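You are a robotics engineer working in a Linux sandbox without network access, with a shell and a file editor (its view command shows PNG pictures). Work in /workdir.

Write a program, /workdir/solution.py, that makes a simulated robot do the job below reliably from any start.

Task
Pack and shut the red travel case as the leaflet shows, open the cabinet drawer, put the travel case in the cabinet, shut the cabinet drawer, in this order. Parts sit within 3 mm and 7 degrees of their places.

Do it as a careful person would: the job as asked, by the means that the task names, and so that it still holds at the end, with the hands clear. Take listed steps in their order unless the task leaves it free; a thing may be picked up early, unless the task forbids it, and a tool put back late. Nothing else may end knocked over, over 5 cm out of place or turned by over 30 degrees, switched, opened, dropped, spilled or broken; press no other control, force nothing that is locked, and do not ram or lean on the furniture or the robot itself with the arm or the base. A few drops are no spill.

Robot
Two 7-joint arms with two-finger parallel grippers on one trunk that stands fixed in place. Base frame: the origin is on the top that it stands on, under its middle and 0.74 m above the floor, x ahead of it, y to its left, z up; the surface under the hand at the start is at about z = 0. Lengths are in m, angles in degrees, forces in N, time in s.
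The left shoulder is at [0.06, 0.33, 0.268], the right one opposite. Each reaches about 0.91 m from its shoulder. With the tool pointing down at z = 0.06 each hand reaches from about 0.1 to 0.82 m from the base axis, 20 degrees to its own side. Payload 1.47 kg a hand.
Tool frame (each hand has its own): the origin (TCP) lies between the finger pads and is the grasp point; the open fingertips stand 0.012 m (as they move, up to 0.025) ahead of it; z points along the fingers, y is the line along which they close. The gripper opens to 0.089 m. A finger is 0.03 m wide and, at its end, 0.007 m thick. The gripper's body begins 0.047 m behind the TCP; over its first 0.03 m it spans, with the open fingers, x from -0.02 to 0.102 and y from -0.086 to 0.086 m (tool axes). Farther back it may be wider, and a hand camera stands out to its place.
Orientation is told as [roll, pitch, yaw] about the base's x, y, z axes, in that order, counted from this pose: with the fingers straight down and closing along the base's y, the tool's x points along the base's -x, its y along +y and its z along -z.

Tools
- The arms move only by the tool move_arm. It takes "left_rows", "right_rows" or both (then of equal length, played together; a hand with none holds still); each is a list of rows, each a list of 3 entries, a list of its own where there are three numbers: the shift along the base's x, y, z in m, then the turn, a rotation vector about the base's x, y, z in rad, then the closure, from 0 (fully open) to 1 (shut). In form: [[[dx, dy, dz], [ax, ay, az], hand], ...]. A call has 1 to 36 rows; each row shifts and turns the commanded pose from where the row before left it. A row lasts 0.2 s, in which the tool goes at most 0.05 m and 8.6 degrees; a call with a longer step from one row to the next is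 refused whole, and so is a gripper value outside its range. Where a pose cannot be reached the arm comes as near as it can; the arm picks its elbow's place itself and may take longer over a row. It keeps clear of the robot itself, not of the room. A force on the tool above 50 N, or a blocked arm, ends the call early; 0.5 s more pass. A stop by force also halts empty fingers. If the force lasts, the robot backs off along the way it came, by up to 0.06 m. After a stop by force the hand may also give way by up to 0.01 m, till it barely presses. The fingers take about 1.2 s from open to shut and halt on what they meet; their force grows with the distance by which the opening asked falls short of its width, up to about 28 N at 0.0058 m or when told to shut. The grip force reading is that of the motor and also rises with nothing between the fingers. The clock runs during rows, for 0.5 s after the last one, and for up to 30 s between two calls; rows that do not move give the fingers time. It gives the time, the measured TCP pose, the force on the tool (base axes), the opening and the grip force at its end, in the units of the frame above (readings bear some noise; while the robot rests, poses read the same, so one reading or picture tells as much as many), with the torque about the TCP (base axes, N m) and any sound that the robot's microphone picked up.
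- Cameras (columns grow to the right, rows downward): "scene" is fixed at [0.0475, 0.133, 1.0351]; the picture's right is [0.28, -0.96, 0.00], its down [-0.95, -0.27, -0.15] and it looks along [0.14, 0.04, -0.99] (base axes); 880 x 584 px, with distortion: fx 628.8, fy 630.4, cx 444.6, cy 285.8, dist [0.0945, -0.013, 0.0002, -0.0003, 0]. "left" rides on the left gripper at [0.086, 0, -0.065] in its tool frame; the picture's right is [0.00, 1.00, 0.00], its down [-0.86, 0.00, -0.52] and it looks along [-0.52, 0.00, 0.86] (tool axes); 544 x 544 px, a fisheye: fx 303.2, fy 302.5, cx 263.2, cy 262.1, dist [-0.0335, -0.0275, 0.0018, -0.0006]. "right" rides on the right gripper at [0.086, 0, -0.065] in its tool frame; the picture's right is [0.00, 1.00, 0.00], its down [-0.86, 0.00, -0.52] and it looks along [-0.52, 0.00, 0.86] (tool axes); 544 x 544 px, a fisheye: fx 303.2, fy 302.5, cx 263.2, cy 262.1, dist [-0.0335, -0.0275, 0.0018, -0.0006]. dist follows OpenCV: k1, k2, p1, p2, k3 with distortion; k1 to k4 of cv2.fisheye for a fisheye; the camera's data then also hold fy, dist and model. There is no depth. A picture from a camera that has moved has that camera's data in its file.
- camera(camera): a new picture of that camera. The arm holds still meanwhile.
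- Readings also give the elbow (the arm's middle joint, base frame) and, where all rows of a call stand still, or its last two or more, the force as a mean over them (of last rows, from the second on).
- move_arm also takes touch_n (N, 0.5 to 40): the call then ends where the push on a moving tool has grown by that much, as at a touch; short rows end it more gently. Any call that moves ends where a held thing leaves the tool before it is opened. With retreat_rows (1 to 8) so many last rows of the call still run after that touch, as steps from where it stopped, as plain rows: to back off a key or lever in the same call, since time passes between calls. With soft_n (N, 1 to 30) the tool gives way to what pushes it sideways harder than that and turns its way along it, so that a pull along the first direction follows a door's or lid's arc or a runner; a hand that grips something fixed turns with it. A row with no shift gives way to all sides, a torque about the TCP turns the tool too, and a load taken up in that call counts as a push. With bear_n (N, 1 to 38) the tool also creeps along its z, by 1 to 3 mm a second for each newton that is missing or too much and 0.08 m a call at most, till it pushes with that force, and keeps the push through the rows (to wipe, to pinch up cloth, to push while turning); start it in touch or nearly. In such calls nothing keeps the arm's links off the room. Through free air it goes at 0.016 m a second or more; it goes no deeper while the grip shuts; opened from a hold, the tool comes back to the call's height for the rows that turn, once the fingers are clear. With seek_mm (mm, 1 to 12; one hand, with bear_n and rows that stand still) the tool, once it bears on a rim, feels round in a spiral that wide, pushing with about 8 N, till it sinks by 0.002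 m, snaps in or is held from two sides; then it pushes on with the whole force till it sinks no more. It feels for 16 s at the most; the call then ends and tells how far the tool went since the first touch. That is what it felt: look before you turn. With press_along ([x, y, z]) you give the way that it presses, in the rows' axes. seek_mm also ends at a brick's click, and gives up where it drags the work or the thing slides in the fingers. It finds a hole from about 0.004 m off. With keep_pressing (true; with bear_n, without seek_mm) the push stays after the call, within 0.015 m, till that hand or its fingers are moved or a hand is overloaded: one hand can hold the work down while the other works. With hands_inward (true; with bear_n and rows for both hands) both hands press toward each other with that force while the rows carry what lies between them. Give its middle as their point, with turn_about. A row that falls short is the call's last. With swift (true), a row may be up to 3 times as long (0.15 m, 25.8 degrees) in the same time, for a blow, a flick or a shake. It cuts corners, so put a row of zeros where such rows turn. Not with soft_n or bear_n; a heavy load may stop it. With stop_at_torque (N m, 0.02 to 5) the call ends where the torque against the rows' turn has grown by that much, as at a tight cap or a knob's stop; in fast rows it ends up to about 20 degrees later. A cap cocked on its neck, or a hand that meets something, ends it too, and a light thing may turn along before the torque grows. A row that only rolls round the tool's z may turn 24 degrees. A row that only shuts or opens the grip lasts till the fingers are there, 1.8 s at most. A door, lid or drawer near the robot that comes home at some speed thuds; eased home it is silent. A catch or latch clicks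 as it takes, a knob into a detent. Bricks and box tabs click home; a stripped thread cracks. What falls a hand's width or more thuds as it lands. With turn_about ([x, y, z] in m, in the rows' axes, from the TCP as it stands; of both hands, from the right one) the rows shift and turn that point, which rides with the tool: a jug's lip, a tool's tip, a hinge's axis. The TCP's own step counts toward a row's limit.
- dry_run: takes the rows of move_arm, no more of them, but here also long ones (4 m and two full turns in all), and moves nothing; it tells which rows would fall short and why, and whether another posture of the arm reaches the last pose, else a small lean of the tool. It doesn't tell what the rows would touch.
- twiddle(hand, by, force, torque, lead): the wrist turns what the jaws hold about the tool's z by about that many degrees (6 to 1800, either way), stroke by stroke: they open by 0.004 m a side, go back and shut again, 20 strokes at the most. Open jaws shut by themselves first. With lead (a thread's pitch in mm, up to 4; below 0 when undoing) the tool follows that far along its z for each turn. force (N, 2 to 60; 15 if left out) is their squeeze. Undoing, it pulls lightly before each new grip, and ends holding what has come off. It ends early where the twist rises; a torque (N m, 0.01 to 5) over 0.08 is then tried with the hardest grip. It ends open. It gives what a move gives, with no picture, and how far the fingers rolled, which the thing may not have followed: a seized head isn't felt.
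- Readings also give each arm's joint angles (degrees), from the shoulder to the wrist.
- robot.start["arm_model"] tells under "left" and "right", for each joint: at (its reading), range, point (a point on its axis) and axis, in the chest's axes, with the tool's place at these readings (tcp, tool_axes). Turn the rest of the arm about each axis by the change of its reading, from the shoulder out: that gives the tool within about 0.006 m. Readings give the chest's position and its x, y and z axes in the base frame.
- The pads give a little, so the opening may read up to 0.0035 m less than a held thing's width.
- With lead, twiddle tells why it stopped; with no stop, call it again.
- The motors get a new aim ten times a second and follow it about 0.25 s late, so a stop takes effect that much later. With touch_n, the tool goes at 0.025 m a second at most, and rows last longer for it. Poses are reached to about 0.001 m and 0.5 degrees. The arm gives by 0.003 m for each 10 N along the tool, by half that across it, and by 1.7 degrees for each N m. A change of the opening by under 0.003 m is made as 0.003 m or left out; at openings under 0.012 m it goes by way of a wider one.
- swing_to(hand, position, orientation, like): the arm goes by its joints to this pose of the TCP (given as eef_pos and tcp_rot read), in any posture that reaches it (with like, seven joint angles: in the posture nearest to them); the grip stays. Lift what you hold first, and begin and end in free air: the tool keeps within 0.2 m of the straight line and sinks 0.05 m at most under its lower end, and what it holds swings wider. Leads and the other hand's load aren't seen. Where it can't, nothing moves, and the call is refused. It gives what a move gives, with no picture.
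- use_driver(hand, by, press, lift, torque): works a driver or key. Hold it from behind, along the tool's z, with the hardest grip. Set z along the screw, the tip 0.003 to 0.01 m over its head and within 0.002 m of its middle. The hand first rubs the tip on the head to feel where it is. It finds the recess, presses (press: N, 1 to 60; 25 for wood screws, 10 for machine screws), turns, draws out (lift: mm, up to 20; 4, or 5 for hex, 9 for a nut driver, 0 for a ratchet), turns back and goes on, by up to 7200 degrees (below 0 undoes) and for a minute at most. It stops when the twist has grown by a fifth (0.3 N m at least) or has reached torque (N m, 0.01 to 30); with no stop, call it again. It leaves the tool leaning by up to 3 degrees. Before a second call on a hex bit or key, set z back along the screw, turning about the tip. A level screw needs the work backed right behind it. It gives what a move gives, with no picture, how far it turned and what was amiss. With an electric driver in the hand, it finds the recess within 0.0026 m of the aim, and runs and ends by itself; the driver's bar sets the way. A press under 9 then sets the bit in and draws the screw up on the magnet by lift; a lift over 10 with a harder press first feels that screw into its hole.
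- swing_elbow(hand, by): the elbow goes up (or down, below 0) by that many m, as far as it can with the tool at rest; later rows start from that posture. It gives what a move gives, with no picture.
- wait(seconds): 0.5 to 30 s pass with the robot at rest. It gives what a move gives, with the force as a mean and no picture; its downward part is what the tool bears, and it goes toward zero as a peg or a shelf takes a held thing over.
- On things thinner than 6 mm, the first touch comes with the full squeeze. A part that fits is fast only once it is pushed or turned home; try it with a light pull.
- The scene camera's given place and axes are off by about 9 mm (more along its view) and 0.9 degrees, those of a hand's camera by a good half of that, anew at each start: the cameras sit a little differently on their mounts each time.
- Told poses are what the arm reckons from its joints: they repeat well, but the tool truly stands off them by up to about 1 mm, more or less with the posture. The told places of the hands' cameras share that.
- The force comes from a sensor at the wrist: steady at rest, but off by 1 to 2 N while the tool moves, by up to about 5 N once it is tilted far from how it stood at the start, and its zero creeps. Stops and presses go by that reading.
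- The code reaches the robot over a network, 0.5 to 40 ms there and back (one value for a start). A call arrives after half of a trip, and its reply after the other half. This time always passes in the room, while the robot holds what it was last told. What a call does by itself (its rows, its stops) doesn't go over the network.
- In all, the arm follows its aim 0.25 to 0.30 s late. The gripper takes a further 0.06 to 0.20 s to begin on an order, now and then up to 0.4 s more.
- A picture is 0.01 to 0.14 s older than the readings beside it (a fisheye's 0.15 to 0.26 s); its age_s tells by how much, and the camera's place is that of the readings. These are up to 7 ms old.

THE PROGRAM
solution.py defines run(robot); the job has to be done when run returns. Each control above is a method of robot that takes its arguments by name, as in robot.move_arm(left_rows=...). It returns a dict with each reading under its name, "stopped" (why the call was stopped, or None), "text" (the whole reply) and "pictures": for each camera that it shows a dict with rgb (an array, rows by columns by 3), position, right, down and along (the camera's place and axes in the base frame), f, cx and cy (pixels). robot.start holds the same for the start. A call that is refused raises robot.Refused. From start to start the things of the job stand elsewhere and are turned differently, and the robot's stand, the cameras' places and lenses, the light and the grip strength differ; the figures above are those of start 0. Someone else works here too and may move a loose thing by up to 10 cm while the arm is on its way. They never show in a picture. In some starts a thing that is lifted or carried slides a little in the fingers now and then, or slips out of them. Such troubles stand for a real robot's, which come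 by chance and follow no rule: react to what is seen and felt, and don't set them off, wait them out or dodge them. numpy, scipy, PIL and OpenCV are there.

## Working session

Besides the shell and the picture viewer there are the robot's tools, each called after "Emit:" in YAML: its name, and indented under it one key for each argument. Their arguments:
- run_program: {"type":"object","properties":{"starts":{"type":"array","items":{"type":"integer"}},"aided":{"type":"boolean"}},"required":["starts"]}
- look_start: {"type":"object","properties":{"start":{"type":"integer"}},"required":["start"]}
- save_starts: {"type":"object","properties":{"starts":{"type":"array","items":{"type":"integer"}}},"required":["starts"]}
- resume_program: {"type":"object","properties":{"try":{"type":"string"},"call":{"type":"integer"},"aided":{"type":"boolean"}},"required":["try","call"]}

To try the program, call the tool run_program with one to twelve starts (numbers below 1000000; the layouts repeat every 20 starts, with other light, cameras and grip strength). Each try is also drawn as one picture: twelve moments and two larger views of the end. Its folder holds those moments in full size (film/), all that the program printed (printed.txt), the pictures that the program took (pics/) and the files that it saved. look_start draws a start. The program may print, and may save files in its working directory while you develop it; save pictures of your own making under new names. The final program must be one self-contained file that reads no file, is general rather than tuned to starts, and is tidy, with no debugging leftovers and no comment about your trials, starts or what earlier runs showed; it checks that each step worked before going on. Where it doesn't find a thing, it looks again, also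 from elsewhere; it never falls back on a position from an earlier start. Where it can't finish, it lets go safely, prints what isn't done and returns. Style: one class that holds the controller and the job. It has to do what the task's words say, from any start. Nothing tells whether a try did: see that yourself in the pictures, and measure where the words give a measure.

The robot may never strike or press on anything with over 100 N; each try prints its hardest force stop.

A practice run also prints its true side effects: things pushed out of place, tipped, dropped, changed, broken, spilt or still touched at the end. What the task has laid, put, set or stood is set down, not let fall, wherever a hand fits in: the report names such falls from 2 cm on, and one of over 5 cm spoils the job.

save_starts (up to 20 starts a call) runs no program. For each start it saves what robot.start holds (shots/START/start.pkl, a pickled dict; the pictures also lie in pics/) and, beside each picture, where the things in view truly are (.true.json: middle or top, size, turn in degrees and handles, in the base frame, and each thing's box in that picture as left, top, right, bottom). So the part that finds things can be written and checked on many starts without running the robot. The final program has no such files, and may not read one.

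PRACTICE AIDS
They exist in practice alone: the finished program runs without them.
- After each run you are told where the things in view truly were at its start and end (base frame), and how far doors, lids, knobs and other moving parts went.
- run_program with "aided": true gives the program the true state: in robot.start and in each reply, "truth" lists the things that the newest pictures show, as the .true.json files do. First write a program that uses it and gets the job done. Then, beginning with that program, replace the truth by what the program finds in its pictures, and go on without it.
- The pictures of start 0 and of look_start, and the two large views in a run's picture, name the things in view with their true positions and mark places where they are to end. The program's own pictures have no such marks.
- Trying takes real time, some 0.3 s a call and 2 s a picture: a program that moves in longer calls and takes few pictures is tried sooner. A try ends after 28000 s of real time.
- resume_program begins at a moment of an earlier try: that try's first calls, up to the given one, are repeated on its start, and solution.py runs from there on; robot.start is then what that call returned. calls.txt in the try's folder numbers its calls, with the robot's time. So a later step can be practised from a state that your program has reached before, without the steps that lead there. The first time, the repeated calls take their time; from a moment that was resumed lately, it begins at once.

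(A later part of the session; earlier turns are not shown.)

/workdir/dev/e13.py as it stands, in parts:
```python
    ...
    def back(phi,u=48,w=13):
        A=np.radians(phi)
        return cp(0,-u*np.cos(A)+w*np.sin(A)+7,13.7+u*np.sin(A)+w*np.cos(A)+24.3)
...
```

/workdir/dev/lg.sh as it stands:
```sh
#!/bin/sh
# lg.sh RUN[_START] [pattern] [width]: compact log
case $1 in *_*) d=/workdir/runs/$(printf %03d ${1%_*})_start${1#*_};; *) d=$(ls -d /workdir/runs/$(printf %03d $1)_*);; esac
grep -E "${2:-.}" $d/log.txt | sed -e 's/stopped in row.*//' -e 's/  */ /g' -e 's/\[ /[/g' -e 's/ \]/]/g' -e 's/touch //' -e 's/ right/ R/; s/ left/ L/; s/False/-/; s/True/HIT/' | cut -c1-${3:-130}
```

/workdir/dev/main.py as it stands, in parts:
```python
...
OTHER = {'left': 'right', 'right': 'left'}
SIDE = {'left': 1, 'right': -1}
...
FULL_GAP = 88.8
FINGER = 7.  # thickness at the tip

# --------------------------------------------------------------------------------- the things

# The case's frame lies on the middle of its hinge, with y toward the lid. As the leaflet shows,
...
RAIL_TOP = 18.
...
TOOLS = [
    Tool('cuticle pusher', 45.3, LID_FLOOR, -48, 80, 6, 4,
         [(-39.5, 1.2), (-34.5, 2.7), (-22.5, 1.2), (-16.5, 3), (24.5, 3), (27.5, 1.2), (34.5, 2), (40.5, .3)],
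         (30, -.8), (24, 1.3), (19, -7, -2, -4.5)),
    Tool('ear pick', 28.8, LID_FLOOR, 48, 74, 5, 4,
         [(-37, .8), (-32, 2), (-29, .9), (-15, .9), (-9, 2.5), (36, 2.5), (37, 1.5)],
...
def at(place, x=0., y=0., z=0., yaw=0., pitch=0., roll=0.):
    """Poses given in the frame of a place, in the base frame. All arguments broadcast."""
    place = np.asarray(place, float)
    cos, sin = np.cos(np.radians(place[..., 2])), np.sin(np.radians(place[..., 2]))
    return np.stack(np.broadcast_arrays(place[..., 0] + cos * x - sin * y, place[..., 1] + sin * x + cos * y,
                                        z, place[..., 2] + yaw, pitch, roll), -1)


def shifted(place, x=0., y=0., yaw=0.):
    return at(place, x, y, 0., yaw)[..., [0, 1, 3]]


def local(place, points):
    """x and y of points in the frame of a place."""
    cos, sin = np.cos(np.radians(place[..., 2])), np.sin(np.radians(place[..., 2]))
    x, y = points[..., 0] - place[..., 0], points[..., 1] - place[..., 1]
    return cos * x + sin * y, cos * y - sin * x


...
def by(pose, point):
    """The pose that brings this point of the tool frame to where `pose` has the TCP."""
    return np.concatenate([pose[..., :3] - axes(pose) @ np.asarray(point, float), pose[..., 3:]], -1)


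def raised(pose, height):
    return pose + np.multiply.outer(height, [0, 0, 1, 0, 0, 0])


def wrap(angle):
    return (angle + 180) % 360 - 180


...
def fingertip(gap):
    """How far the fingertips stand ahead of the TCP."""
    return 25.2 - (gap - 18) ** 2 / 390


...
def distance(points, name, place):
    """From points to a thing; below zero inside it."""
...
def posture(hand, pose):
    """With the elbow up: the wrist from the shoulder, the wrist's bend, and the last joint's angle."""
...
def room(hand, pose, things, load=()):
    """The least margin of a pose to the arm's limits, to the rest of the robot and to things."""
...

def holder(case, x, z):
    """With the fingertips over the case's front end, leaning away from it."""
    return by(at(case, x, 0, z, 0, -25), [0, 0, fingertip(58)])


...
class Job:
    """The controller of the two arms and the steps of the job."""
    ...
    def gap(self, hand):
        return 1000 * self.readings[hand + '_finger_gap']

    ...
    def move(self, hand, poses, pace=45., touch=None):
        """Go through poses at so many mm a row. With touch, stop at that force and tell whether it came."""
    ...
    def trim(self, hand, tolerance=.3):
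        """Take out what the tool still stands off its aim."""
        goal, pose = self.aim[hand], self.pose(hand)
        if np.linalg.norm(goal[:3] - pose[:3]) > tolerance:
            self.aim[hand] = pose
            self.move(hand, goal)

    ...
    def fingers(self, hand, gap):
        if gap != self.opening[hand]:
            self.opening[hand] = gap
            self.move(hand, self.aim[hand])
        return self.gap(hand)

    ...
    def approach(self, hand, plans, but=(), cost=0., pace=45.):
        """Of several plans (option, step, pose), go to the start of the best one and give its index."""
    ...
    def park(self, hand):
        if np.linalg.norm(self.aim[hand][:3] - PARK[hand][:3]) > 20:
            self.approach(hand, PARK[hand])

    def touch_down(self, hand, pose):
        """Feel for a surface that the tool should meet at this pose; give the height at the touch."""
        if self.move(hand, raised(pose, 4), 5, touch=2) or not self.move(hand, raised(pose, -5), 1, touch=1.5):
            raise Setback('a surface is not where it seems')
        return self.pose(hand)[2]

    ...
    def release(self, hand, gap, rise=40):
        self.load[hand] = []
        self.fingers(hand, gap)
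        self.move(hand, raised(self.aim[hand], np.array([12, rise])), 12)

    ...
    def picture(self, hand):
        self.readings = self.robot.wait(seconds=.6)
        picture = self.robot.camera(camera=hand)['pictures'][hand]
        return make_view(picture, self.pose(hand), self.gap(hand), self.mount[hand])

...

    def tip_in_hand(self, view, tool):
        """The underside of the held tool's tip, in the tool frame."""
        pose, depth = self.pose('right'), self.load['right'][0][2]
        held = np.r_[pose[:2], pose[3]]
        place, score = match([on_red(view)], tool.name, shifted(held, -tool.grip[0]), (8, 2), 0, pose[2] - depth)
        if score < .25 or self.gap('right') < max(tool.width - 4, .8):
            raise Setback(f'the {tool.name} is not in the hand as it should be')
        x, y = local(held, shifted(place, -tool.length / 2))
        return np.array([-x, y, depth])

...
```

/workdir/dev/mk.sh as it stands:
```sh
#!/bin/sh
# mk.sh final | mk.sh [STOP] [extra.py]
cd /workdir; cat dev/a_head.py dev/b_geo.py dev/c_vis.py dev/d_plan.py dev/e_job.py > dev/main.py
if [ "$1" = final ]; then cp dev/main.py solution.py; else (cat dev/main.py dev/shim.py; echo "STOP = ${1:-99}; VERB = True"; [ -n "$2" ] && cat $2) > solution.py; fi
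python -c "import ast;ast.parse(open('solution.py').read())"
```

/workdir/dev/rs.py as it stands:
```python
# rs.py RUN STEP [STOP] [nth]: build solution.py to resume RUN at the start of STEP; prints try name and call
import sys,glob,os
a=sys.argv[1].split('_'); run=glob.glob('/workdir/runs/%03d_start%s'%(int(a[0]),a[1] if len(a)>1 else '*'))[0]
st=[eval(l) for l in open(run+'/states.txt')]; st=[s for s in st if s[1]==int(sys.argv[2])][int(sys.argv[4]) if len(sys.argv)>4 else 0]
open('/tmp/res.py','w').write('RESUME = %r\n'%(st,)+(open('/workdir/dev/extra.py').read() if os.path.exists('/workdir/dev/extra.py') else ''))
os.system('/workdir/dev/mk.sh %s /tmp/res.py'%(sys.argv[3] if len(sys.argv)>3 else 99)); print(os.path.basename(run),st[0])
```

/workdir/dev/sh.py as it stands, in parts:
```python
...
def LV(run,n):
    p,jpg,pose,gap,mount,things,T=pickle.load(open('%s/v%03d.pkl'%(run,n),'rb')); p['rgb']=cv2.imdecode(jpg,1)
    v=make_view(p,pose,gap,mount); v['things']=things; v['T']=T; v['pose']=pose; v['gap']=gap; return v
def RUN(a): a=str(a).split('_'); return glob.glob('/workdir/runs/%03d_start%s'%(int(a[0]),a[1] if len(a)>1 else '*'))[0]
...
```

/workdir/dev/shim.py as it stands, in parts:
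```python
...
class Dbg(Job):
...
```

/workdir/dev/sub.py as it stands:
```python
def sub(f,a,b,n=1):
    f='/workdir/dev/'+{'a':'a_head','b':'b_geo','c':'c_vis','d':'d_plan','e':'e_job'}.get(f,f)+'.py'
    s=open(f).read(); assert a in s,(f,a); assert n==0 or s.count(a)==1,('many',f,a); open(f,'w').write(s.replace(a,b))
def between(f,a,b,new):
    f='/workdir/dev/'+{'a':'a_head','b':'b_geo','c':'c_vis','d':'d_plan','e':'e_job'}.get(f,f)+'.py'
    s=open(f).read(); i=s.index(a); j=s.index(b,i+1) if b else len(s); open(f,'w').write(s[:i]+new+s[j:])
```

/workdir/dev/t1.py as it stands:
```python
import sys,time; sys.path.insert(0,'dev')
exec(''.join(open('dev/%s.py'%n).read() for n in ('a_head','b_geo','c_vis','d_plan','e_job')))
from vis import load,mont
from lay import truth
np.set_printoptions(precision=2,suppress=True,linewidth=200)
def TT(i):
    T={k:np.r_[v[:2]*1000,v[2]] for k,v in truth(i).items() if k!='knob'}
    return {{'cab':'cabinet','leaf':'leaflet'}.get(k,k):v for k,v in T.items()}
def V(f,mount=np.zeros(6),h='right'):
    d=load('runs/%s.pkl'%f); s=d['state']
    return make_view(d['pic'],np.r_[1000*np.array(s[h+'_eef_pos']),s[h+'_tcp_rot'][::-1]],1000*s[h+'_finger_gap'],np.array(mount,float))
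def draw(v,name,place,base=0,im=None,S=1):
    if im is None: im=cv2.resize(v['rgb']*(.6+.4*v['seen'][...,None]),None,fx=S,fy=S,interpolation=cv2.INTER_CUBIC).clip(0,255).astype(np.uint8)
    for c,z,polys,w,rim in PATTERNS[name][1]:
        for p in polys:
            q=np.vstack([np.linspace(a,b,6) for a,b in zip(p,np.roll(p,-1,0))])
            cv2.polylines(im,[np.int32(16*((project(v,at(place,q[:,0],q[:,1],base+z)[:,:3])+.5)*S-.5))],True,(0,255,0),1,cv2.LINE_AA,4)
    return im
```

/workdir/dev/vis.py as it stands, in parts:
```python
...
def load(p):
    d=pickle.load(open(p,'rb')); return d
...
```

```bash
cd /workdir && dev/lg.sh 59 'pic|==|stopped|closed R' 120 | head -30; python dev/sh.py 59 2 4 6 8 S=2.6 raw=1 crop=150,60,400,400; python - <<'E'
exec(open('/workdir/dev/sh.py').read().split("if __name__")[0])
v=LV(RUN(59),len(glob.glob(RUN(59)+'/v*.pkl'))); print([x for k,x in v['T'].items() if k.endswith('toenail clipper')])
E
```

```text
== 5 pack the cuticle pusher call 109 t=156 real 0
 pic 1 R [295.3 -171.8 90.1 -121.1 0.1 0.2] j [15 -24 20 164 13 38 -34] t=171
 R HIT [298.5 -170.1 42.8 -121.1 0.1 0.2] off [0.1 0.2 4.6] F [-0.3 0.4 0.] gap 19.9 
 pic 2 L [356.8 -19.8 178.9 -0.5 5.1 -0.4] j [62 3 -14 120 5 59 -135] t=206
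 R HIT [296.5 -172. 43.4 -120.7 0.2 -0.1] off [-0.9 0. 1.4] F [-0.1 0.5 0.] gap 6.0 
== 6 pack the ear pick call 143 t=221 real 43
 pic 3 R [374.8 -227.8 89.9 -121. -0.2 0.1] j [15 -12 2 155 0 36 -41] t=235
 match ear pick [394.3 -196.3 -121.] d [0. 0.8 0.] 0.50
 R HIT [380.4 -219.9 42.8 -121. -0.2 0.1] off [0.5 0.4 4.6] F [0. 0.4 0.5] gap 18.7 
 MOVED pickb [-95 175 111] -59
 pic 4 L [357.4 -20.9 178.7 0.1 4.8 -0.1] j [60 3 -12 120 5 59 -134] t=266
 R HIT [375.5 -229.1 41.6 -121.2 0.1 -0.1] off [0.5 -0.7 0.6] F [0.3 0.4 0.5] gap 4.8 
== 7 pack the nail file call 175 t=280 real 85
 MOVED pickb [95 -176 -111] 59
 pic 5 R [317.1 -197.9 89.5 -121.1 0.1 -0.1] j [29 -21 -2 163 -1 37 -31] t=295
 R HIT [327. -183.2 42.8 -121.1 0.1 -0.1] off [-0.3 0.3 4.7] F [0.4 0.6 0.2] gap 22.8 
 pic 6 L [356.3 -20.5 179.3 0. 4.8 -0.1] j [60 3 -12 120 5 59 -134] t=326
== 8 pack the fingernail clipper call 206 t=340 real 128
 pic 7 R [268. -156.2 89.9 -120.7 -0.1 0.1] j [42 -25 -3 166 -2 39 -17] t=354
 R HIT [270.4 -153.3 43. -120.7 -0.1 0.1] off [-0.1 -0.2 4.9] F [0.2 0.3 0.6] gap 24.4 
 pic 8 L [357.4 -19.2 179.8 -0.1 4.9 -0.3] j [59 3 -11 120 5 59 -135] t=384
== 9 pack the toenail clipper call 238 t=398 real 169
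 pic 9 R [347.6 -209.3 89.6 -121.4 -0.2 0.] j [-4 -18 29 158 14 38 -46] t=418
 R HIT [353.3 -202.9 42.8 -121.4 -0.2 -0.1] off [-0. -0.5 4.8] F [-0.2 0.4 0.1] gap 26.0 
pack the toenail clipper: the R arm stopped: 
== 9 pack the toenail clipper call 261 t=440 real 193
 pic 10 R [348.8 -209.2 89.8 -121.2 0.2 0.3] j [35 -16 -13 159 -6 36 -31] t=449
 pic 11 R [321.4 -224. 152.2 -121.1 18.2 0.1] j [31 -47 -20 171 -4 40 -40] t=452
 pic 12 R [348.8 -209.3 89.9 -121.2 0.3 0.3] j [34 -16 -12 159 -6 36 -31] t=456
 pic 13 R [321.3 -224.3 151.9 -121.2 18.1 0.2] j [32 -47 -21 171 -5 40 -39] t=459
[{'name': 'toenail clipper', 'centre': [0.295, -0.047, 0.006], 'size': [0.062, 0.012, 0.007], 'yaw': 175.0, 'tilt': 90, 'foot_top_z': [-0.001, 0.012]}]
```

View /workdir/v/a.png

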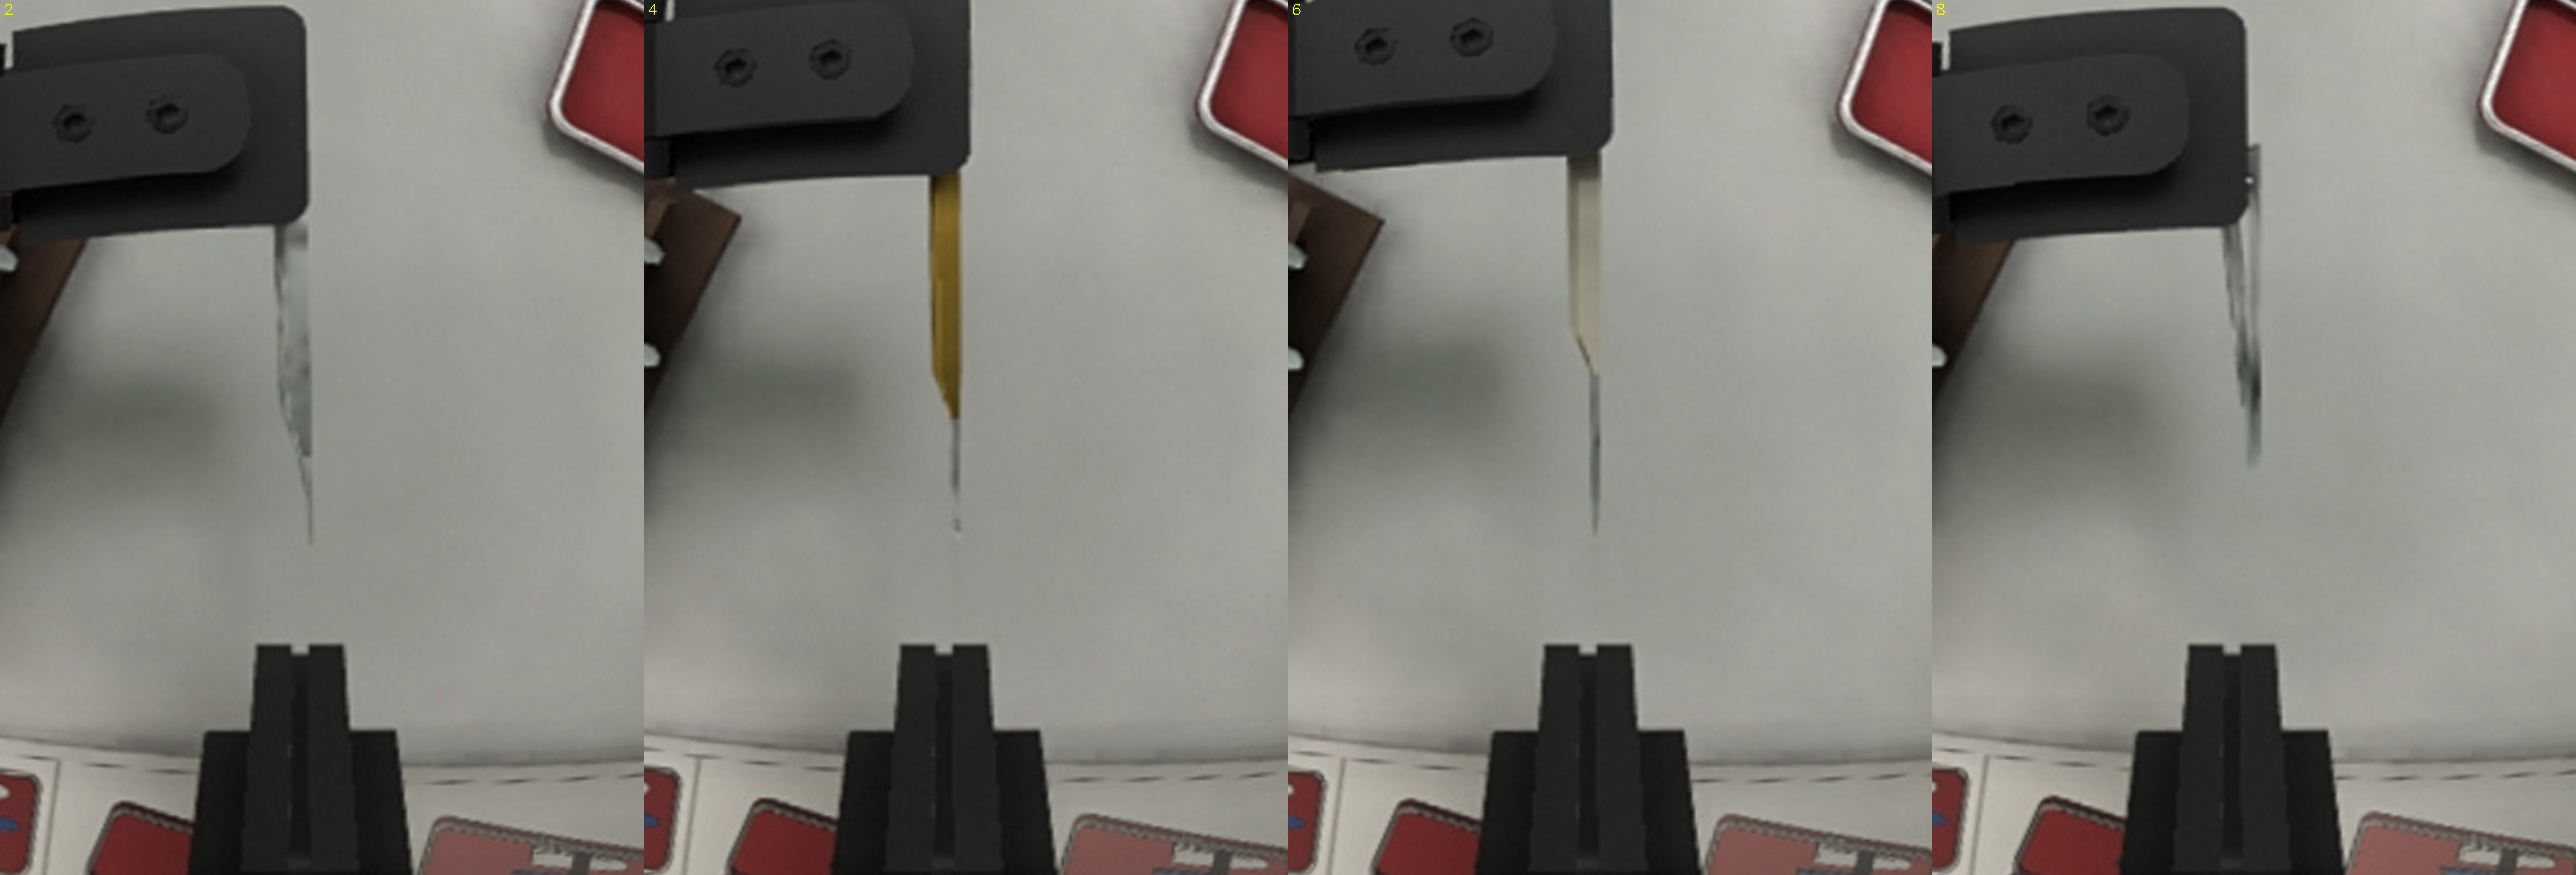

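```bash
cd /workdir
cat > /tmp/q.py <<'E'
exec(open('/workdir/dev/t1.py').read())
for M in ((300,0,170),(280,0,180),(330,0,180)):
  print(M)
  for hand in SIDE:
    for yaw in (0,180):
        s=''
        for lean in (0,45,90):
            p=by(at([*M[:2],yaw],20,0,M[2],0,0,lean*SIDE[hand]*(1 if yaw else -1)),[0,0,20]); w,b,t=posture(hand,p)
            q=by(p,[0,0,70])
            s+=' | lean %d span %d bend %d twist %d room %d %d'%(lean,np.linalg.norm(w),b,t,room(hand,p,{}),room(hand,q,{}))
        print(hand,yaw,s)
E
python /tmp/q.py; python - <<'E'
exec(open('/workdir/dev/t1.py').read())
print([ (i,np.int32(TT(i)['leaflet']).tolist(), int(distance(np.array([410.,0,180]),'leaflet',TT(i)['leaflet']))) for i in range(20)])
E
```

```text
(300, 0, 170)
left 0  | lean 0 span 383 bend 58 twist 128 room 87 87 | lean 45 span 261 bend 36 twist -167 room 8 -3 | lean 90 span 241 bend 84 twist -111 room 101 93
left 180  | lean 0 span 362 bend 58 twist -56 room 97 114 | lean 45 span 229 bend 32 twist 7 room 44 41 | lean 90 span 205 bend 83 twist 70 room 65 55
right 0  | lean 0 span 383 bend 58 twist -128 room 87 87 | lean 45 span 261 bend 36 twist 167 room 8 -3 | lean 90 span 241 bend 84 twist 111 room 101 93
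right 180  | lean 0 span 362 bend 58 twist 56 room 97 114 | lean 45 span 229 bend 32 twist -7 room 44 41 | lean 90 span 205 bend 83 twist -70 room 65 55
(280, 0, 180)
left 0  | lean 0 span 377 bend 60 twist 126 room 91 91 | lean 45 span 246 bend 35 twist -172 room 0 -12 | lean 90 span 220 bend 83 twist -112 room 80 71
left 180  | lean 0 span 357 bend 60 twist -58 room 98 98 | lean 45 span 214 bend 31 twist 1 room 42 22 | lean 90 span 184 bend 82 twist 68 room 44 32
right 0  | lean 0 span 377 bend 60 twist -126 room 91 91 | lean 45 span 246 bend 35 twist 172 room 0 -12 | lean 90 span 220 bend 83 twist 112 room 80 71
right 180  | lean 0 span 357 bend 60 twist 58 room 98 98 | lean 45 span 214 bend 31 twist -1 room 42 22 | lean 90 span 184 bend 82 twist -68 room 44 32
(330, 0, 180)
left 0  | lean 0 span 404 bend 60 twist 131 room 81 81 | lean 45 span 287 bend 39 twist -167 room 9 0 | lean 90 span 266 bend 84 twist -114 room 114 113
left 180  | lean 0 span 382 bend 60 twist -52 room 100 122 | lean 45 span 254 bend 36 twist 9 room 52 69 | lean 90 span 229 bend 83 twist 67 room 89 80
right 0  | lean 0 span 404 bend 60 twist -131 room 81 81 | lean 45 span 287 bend 39 twist 167 room 9 0 | lean 90 span 266 bend 84 twist 114 room 114 113
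right 180  | lean 0 span 382 bend 60 twist 52 room 100 122 | lean 45 span 254 bend 36 twist -9 room 52 69 | lean 90 span 229 bend 83 twist -67 room 89 80Traceback (most recent call last):
  File "<stdin>", line 2, in <module>
KeyError: 'leaflet'
```

```bash
cd /workdir && cat > /tmp/e.py <<'E'
exec(open('dev/sub.py').read())
sub('a',"FINGER = 7.  # thickness at the tip\n","FINGER = 7.  # thickness at the tip\nMEETING = np.array([300., 0, 170])  # where the hands pass a tool to each other\nPINCH = 19.5  # how far ahead of the TCP they take it then\n")
sub('d',"def holder(case, x, z):",'''def passing(hand, x, yaw, lean, depth=PINCH):
    """A hand at a tool that lies along x at the meeting place, leaning to its own side."""
    return by(np.r_[MEETING + [x, 0, 0], yaw, 0, lean * SIDE[hand] * (1 if yaw else -1)], [0, 0, depth])


def holder(case, x, z):''')
sub('e',"    def tip_in_hand(self, view, tool):",'''    def hand_over(self, taker, pose, width):
        """Take the tool out of the other hand, which then draws back."""
        giver = OTHER[taker]
        self.fingers(taker, 24)
        self.approach(taker, [by(pose, [0, 0, 90]), pose])
        self.move(taker, by(pose, [0, 0, 20]), 20)
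        self.trim(taker)
        self.grasp(taker, pose, 24, width)
        self.load[taker], self.load[giver] = [[x, 0, PINCH + 3] for x in (-60, 60)], []
        self.fingers(giver, 24)
        self.move(giver, by(self.aim[giver], [0, 0, 90]), 20)

    def turn_over(self, tool, backward, on_side):
        """Pass the held tool to the left hand, spin it end over end and take it back by its rear:
        from above, which turns it half round its length, or from the right, which turns it a quarter."""
        across = tool.width if on_side else tool.height
        depth = self.load['right'][0][2] - across / 2
        self.approach('right', passing('right', 33, 180 * backward, 12, depth), pace=30)
        spin = [passing('left', 0, 180, 90), by(np.r_[MEETING, 90, 90, 0], [0, 0, PINCH]), passing('left', 0, 0, 90)]
        self.hand_over('left', spin[0], across)
        self.move('left', spin)
        self.hand_over('right', passing('right', -33, 180, 78 if on_side else 12), tool.width)
        self.move('left', by(np.array(spin[::-1]), [0, 0, 90]))
        self.park('left')

    def put_on_rest(self, tool, grip_x, flip=0):
        """Lay the held tool in its berth."""
        pose = at(self.things['rest'], grip_x, tool.berth, RAIL_TOP + self.level + self.load['right'][0][2], flip)
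        self.approach('right', [raised(pose, 20), pose], ['rest'], pace=30)
        self.move('right', pose, 3, touch=2)
        self.release('right', self.gap('right') + 12)

    def tip_in_hand(self, view, tool):''')
E
python /tmp/e.py; cat > dev/extra.py <<'E'
def tr(self, tool):
    for k, v in self.T.items():
        if k.endswith(tool.name): print('   TRUE', tool.name, np.array(local(self.things['rest'], 1000 * np.array(v['centre']))), wrap(v['yaw'] - self.things['rest'][2]), v.get('tilt'), v.get('foot_top_z')); return v
def take(self, tool):
    berth = shifted(self.things['rest'], 0, tool.berth); gx, gz = tool.grip; gap = tool.width + 14
    self.approach('right', at(berth, gx, 0, 90)); self.fingers('right', gap); self.picture('right'); v = tr(self, tool)
    if not hasattr(self, 'off'): self.off = berth[:2] - 1000 * np.array(v['centre'][:2])
    place = np.r_[1000 * np.array(v['centre'][:2]) + self.off, v['yaw']]
    pose = at(place, 28, 0, RAIL_TOP + fingertip(gap)); self.move('right', raised(pose, 12), 15); rail = self.touch_down('right', pose)
    pose = at(place, gx, 0, rail + gz)
    self.move('right', [raised(self.aim['right'], 1), at(place, gx, 0, rail + max(gz, 1)), pose], 8)
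    self.fingers('right', 0)
    self.load['right'] = [[x, 0, self.pose('right')[2] - rail + fingertip(gap)] for x in (gx + tool.length / 2, gx - tool.length / 2)]
    self.move('right', raised(pose, 20), 6)
_grasp = Job.grasp
def grasp(self, hand, pose, gap, width):
    self.fingers(hand, gap); self.move(hand, pose, 5, touch=3); self.fingers(hand, 0)
Dbg.grasp = grasp
def pack(self, tool):
    self.park('left')
    for side in SEQ[TOOLS.index(tool)]:
        take(self, tool); self.turn_over(tool, False, side); self.put_on_rest(tool, tool.grip[0])
    self.approach('right', at(self.things['rest'], tool.grip[0], tool.berth, 90)); self.fingers('right', tool.width + 14); self.picture('right'); tr(self, tool)
Dbg.pack = pack
SEQ = [[0, 1, 1]] * 6
E
python dev/rs.py 41_2 5 7
```

```text
041_start2 132
```

Emit:
resume_program:
  try: "041_start2"
  call: 132
  aided: true

```text
start 2: the program ran to its end; ended at 315 s after 99 calls; force stops 0; side effects: mc pusher is still touched; picture: runs/060_start2/film.png
truly, at the start (base frame, m): travel case middle [0.295, 0.043, 0.007], turned 86.0 degrees; knurled cuticle pusher middle [0.264, -0.227, 0.02], turned -81.0 degrees; brass ear pick middle [0.359, -0.212, 0.02], turned -81.0 degrees; pocket nail file middle [0.296, -0.222, 0.02], turned -81.0 degrees; fingernail clipper middle [0.233, -0.232, 0.021], turned -81.0 degrees; slant tweezers middle [0.391, -0.206, 0.021], turned -81.0 degrees; toenail clipper middle [0.327, -0.217, 0.022], turned -81.0 degrees; cabinet drawer middle [0.37, 0.321, 0.034], slid to 0.0 (shut 0.0, open 0.135); one drawer cabinet middle [0.396, 0.309, 0.046], turned -115.0 degrees; manicure leaflet middle [0.611, -0.136, 0.133], turned -90.0 degrees; toenail clipper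 elastic middle [0.309, 0.02, 0.008], slid to -0.0 (shut 0.0, open 0.004); slant tweezers elastic middle [0.292, 0.021, 0.007], slid to -0.0 (shut 0.0, open 0.004); fingernail clipper elastic middle [0.276, 0.022, 0.007], slid to -0.0 (shut 0.0, open 0.004); tool rest middle [0.312, -0.219, 0.009], turned -81.0 degrees; pocket nail file elastic middle [0.252, 0.024, 0.009], slid to -0.0 (shut 0.0, open 0.004); brass ear pick elastic middle [0.236, 0.025, 0.009], slid to -0.0 (shut 0.0, open 0.004)
truly, at the end (base frame, m): travel case middle [0.311, 0.02, 0.007], turned -142.0 degrees; knurled cuticle pusher middle [0.3, -0.001, 0.161], turned 180.0 degrees; brass ear pick middle [0.392, -0.197, 0.02], turned -61.0 degrees; pocket nail file middle [0.337, -0.228, 0.02], turned -61.0 degrees; fingernail clipper middle [0.281, -0.259, 0.021], turned -61.0 degrees; slant tweezers middle [0.42, -0.181, 0.021], turned -61.0 degrees; toenail clipper middle [0.365, -0.212, 0.022], turned -61.0 degrees; cabinet drawer middle [0.379, 0.316, 0.034], slid to 0.0 (shut 0.0, open 0.135); toenail clipper elastic middle [0.318, 0.046, 0.008], slid to -0.0 (shut 0.0, open 0.004); slant tweezers elastic middle [0.328, 0.033, 0.007], slid to -0.0 (shut 0.0, open 0.004); fingernail clipper elastic middle [0.338, 0.02, 0.007], slid to -0.0 (shut 0.0, open 0.004); pocket nail file elastic middle [0.353, 0.001, 0.009], slid to -0.0 (shut 0.0, open 0.004); brass ear pick elastic middle [0.364, -0.012, 0.009], slid to -0.0 (shut 0.0, open 0.004); travel case lid middle [0.346, -0.025, 0.004], turned to 180.0 degrees (shut 0.0, open 180.0); knurled cuticle pusher elastic middle [0.374, -0.025, 0.009], slid to -0.0 (shut 0.0, open 0.004); tool rest middle [0.351, -0.22, 0.009], turned -61.0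 degrees
truly, parts that move: cabinet drawer slides from 0 (shut) to 135 (open) mm: 0 at the start, 0 to 0 on the way, 0 at the end; toenail clipper elastic slides from 0 (shut) to 4 (open) mm: -0 at the start, -0 to -0 on the way, -0 at the end; slant tweezers elastic slides from 0 (shut) to 4 (open) mm: -0 at the start, -0 to -0 on the way, -0 at the end; fingernail clipper elastic slides from 0 (shut) to 4 (open) mm: -0 at the start, -0 to -0 on the way, -0 at the end; pocket nail file elastic slides from 0 (shut) to 4 (open) mm: -0 at the start, -0 to -0 on the way, -0 at the end; brass ear pick elastic slides from 0 (shut) to 4 (open) mm: -0 at the start, -0 to -0 on the way, -0 at the end; travel case lid turns from 0 (shut) to 180 (open) degrees: 180 at the start, 180 to 180 on the way, 180 at the end; knurled cuticle pusher elastic slides from 0 (shut) to 4 (open) mm: -0 at the start, -0 to -0 on the way, -0 at the end
pack the cuticle pusher: the left arm stopped: out of reach
pack the cuticle pusher: the left arm finds no way there
pack the cuticle pusher: the left arm finds no way there
pack the cuticle pusher: the left arm finds no way there
Not done: pack the cuticle pusher, pack the ear pick
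```

```bash
cd /workdir && dev/lg.sh 60 . 250 | head -40
```

```text
== 5 pack the cuticle pusher call 132 t=181 real 0
 pic 1 R [325.2 -270.6 89.9 -60.5 -0.3 0.2] j [41 -29 -33 166 -24 41 -89] t=199
 TRUE cuticle pusher [-1.6 -47.5] 0.5 0 [0.018, 0.022]
 R - [323.8 -268.3 46.9 -60. -0.3 0.3] off [-0.6 0.6 -0.3] F [0.3 0.1 0.6] gap 20.0 
 R HIT [324.4 -268.5 43.3 -60. -0.3 0.3] off [0. 0.4 5.1] F [0.6 0.4 1.] gap 20.0 
 closed R [325.7 -270.6 43. -60. -0.1 0.] gap 5.9 grip 26.9 F [1. 1.2 3.]
 L - [300.1 19.4 169.5 -180. 0.1 89.8] off [0.1 -0.1 -0.5] F [-0.3 1. 0.1] gap 23.5 
 closed L [300.1 19.2 169.7 -180. 0.2 89.8] gap 5.3 grip 26.5 F [-0.4 0.5 1.9]
 R - [267.6 -3.9 188.8 179.8 -0.1 -12.] off [0.6 0.2 -0.3] F [0.4 0.3 0.6] gap 24.0 
 closed R [267.5 -3.7 188.6 179.8 -0.1 -12.] gap 6.4 grip 26.9 F [0.2 1.6 0.8]
 swing L [70 -75 -93 172 24 30 -29] [33 -11 -40 166 80 85 -66] 
 R HIT [324.6 -270. 42.7 -60.5 0.3 0.1] off [-0.5 0.7 2.2] F [-0.2 0.3 1.] gap 5.9 
 swing R [53 -39 -45 163 -34 51 -81] [25 -30 -15 165 -10 44 -99] 
 MOVED drawc [9 -5 0] 0
 pic 2 R [325.6 -270.9 90.2 -60.6 -0.2 0.4] j [25 -26 -15 167 -11 39 -98] t=279
 TRUE cuticle pusher [-2.1 -48.4] -0.5 180 [0.018, 0.022]
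 R - [323.7 -269.7 47.1 -61.1 -0.1 0.3] off [0.8 -0.6 -0.1] F [0.6 -0.2 0.9] gap 20.9 
 R HIT [323.7 -269.8 43.5 -61.1 -0.1 0.3] off [0.8 -0.7 5.3] F [0.5 0.1 1.1] gap 20.9 
 closed R [324.6 -270.3 42.9 -61.1 0. -0.1] gap 5.9 grip 26.5 F [0.7 0.3 2.6]
 L - [300.1 19.4 170.2 -179.8 -0.2 90.] off [0.1 -0.1 0.2] F [0.1 1. 0.3] gap 24.0 
 closed L [300. 19.3 169.8 -179.8 -0.3 89.9] gap 5.3 grip 26.0 F [0.1 0.7 0.2]
pack the cuticle pusher: the L arm stopped: out of reach
== 5 pack the cuticle pusher call 204 t=312 real 87
 DRY L hand would fall short: row 4, 5, 6, 7, 8, 9, 10, 11, 12, 13, 14, 15, 16, 17, 18, 19, 20, 21, 22, 23, 24, 25, 26, 27, 28, 29, 30, 31, 32, 33 (row 4: the arm would meet the robot's body; short by 0.017 m and 6.0 degrees; another posture of the a
 dry run fails L [300.4 19. 161. -0.1 45.9 -89.8] [245. 680. 210. -118. 0. 0.]
 DRY L hand would fall short: row 3, 4, 5, 6, 7, 8, 9, 10, 11, 12, 13, 14, 15, 16, 17, 18, 19, 20, 21, 22, 23, 24, 25, 26, 27, 28, 29, 30, 31, 32 (row 3: the arm would meet the robot's body; short by 0.017 m and 6.0 degrees; another posture of the ar
 dry run fails L [300.4 19. 161. -0.1 45.9 -89.8] [245. 680. 210. -118. 0. 0.]
 DRY L hand would fall short: row 4, 5, 6, 7, 8, 9, 10, 11, 12, 13, 14, 15, 16, 17, 18, 19, 20, 21, 22, 23, 24, 25, 26, 27, 28, 29, 30, 31, 32, 33 (row 4: the arm would meet the robot's body; short by 0.016 m and 5.0 degrees; another posture of the a
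 dry run fails L [300.4 19. 161. -0.1 45.9 -89.8] [245. 680. 210. -118. 0. 0.]
 DRY L hand would fall short: row 1, 4, 5, 6, 7, 8, 9, 10, 11, 12, 13, 14, 15, 16, 17, 18, 19, 20, 21, 22, 23, 24, 25, 26, 27, 28, 29, 30, 31, 32, 33 (row 1: the arm would meet the robot's body; short by 0.045 m and 0.0 degrees; another posture of th
 dry run fails L [300.4 19. 206. -0.1 45.9 -89.8] [245. 680. 210. -118. 0. 0.]
 DRY L hand would fall short: row 3, 4, 5, 6, 7, 8, 9, 10, 11, 12, 13, 14, 15, 16, 17, 18, 19, 20, 21, 22, 23, 24, 25, 26, 27, 28, 29, 30, 31, 32 (row 3: the arm would meet the robot's body; short by 0.017 m and 6.0 degrees; another posture of the ar
 dry run fails L [300.4 19. 161. -0.1 45.9 -89.8] [245. 680. 210. -118. 0. 0.]
 DRY L hand would fall short: row 1, 4, 5, 6, 7, 8, 9, 10, 11, 12, 13, 14, 15, 16, 17, 18, 19, 20, 21, 22, 23, 24, 25, 26, 27, 28, 29, 30, 31, 32, 33 (row 1: the arm would meet the robot's body; short by 0.045 m and 0.0 degrees; another posture of th
 dry run fails L [300.4 19. 206. -0.1 45.9 -89.8] [245. 680. 210. -118. 0. 0.]
 DRY L hand would fall short: row 1, 2, 4, 5, 6, 7, 8, 9, 10, 11, 12, 13, 14, 15, 16, 17, 18, 19, 20, 21, 22, 23, 24, 25, 26, 27, 28, 29, 30, 31, 32, 33, 34 (row 1: the arm would meet the robot's body; short by 0.045 m and 0.0 degrees; another postur
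 dry run fails L [300.4 19. 206. -0.1 45.9 -89.8] [245. 680. 210. -118. 0. 0.]
 DRY L hand would fall short: row 3, 4, 5, 6, 7, 8, 9, 10, 11, 12, 13, 14, 15, 16, 17, 18, 19, 20, 21, 22, 23, 24, 25, 26, 27, 28, 29, 30, 31, 32 (row 3: the arm would meet the robot's body; short by 0.016 m and 5.0 degrees; another posture of the ar
 dry run fails L [300.4 19. 161. -0.1 45.9 -89.8] [245. 680. 210. -118. 0. 0.]
pack the cuticle pusher: the L arm finds no way there
```

View /workdir/runs/060_start2/film.png

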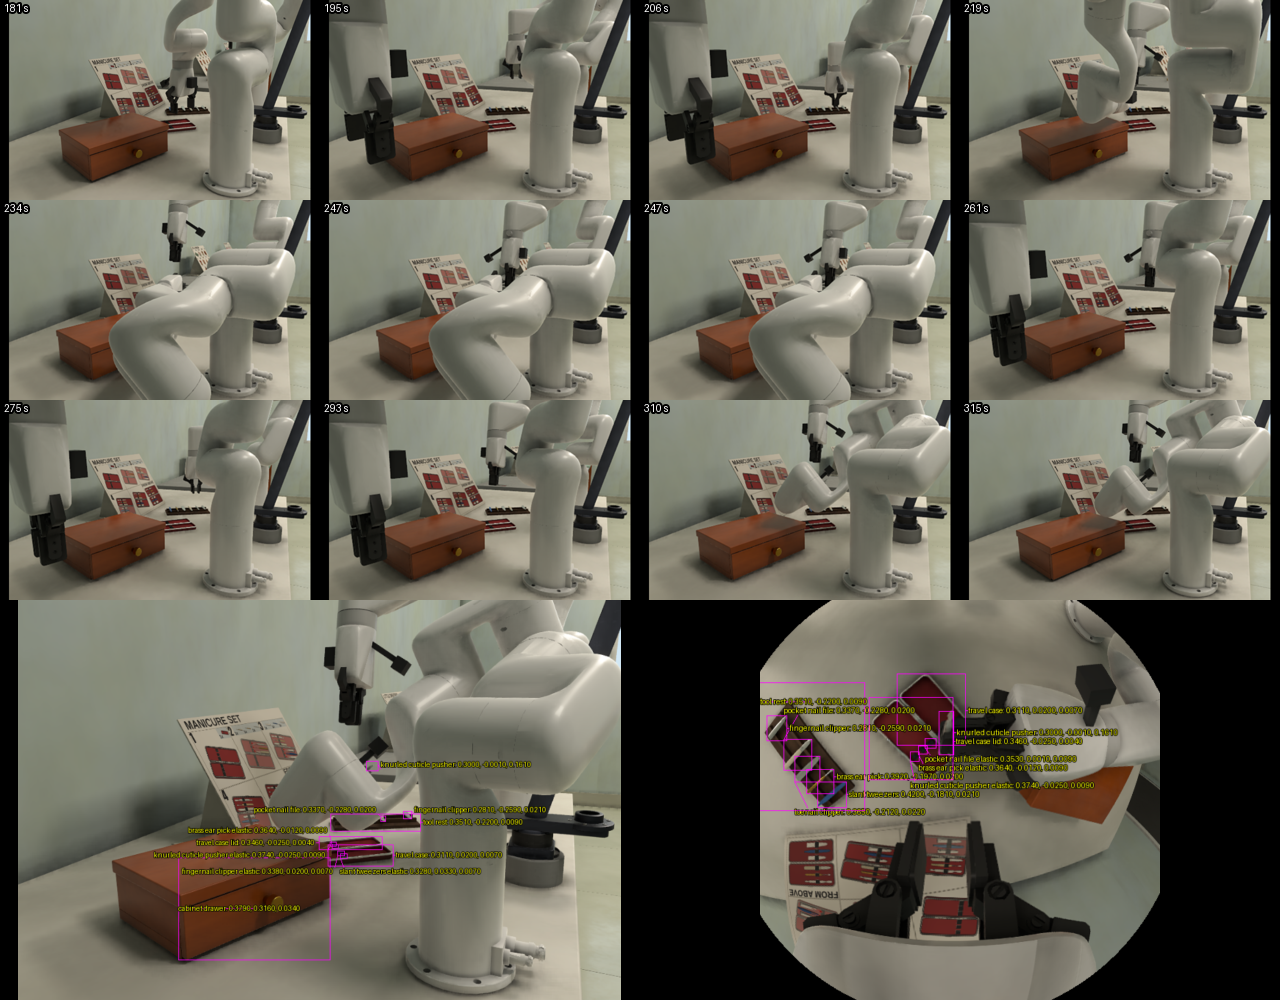

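```bash
cd /workdir && cat dev/fk.py | head -40
```

```text
exec(open('/workdir/dev/t1.py').read())
P=np.array([[0,0,0],[0,0,0],[0,0,0],[52.5,0,293],[-25,0,635.6],[-25,0,635.6],[-101,0,732.5]]); A=np.array([[0,0,1],[0,1,0],[0,0,1],[0,1,0],[0,0,1],[0,1,0],[0,0,1]],float)
def fk(q,hand='right'):
    q=np.array(q,float)*([1]*7 if hand=='right' else [-1,1,-1,1,-1,1,-1]); R=np.eye(3); t=np.zeros(3); pts=[]
    for p,a,x in zip(P,A,q):
        pts.append(R@p+t+SHOULDER[hand]); r=Rotation.from_rotvec(np.radians(x)*a).as_matrix(); t=t+R@(p-r@p); R=R@r
    return R@[-101,0,882.3]+t+SHOULDER[hand],R@np.diag([-1,-1,1]),pts
def ik(p,R,like,hand='right',w=1e-3):
    def f(q):
        a,b,_=fk(q,hand); return np.r_[a-p,200*Rotation.from_matrix(b@R.T).as_rotvec(),w*(q-like)]
    return least_squares(f,like).x
if __name__=='__main__':
  for q in ([108,5,-52,138,32,44,-119],[117,-13,-72,147,8,38,-102],[11,9,55,147,0,10,-27],[172,-24,-123,125,-3,42,-92],[-38,-10,115,146,16,12,5],[174,30,-142,171,59,31,-80],[99,21,-37,127,21,37,132],[32,12,41,136,-13,35,13]):
    q=np.array(q,float); p,R,pts=fk(q); az=bearing('right',pts[4]); like=np.r_[az,0,0,q[3:]]
    g=ik(p,R,like); d=np.array([fk(q+s*(g-q))[0]-p for s in np.linspace(0,1,21)])
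    print(q,p.round(),'->',g.round(),'wander',abs(d[:,:2]).max().round(),d[:,2].min().round(),d[:,2].max().round(),'elbow',pts[3].round(),fk(g)[2][3].round())
```

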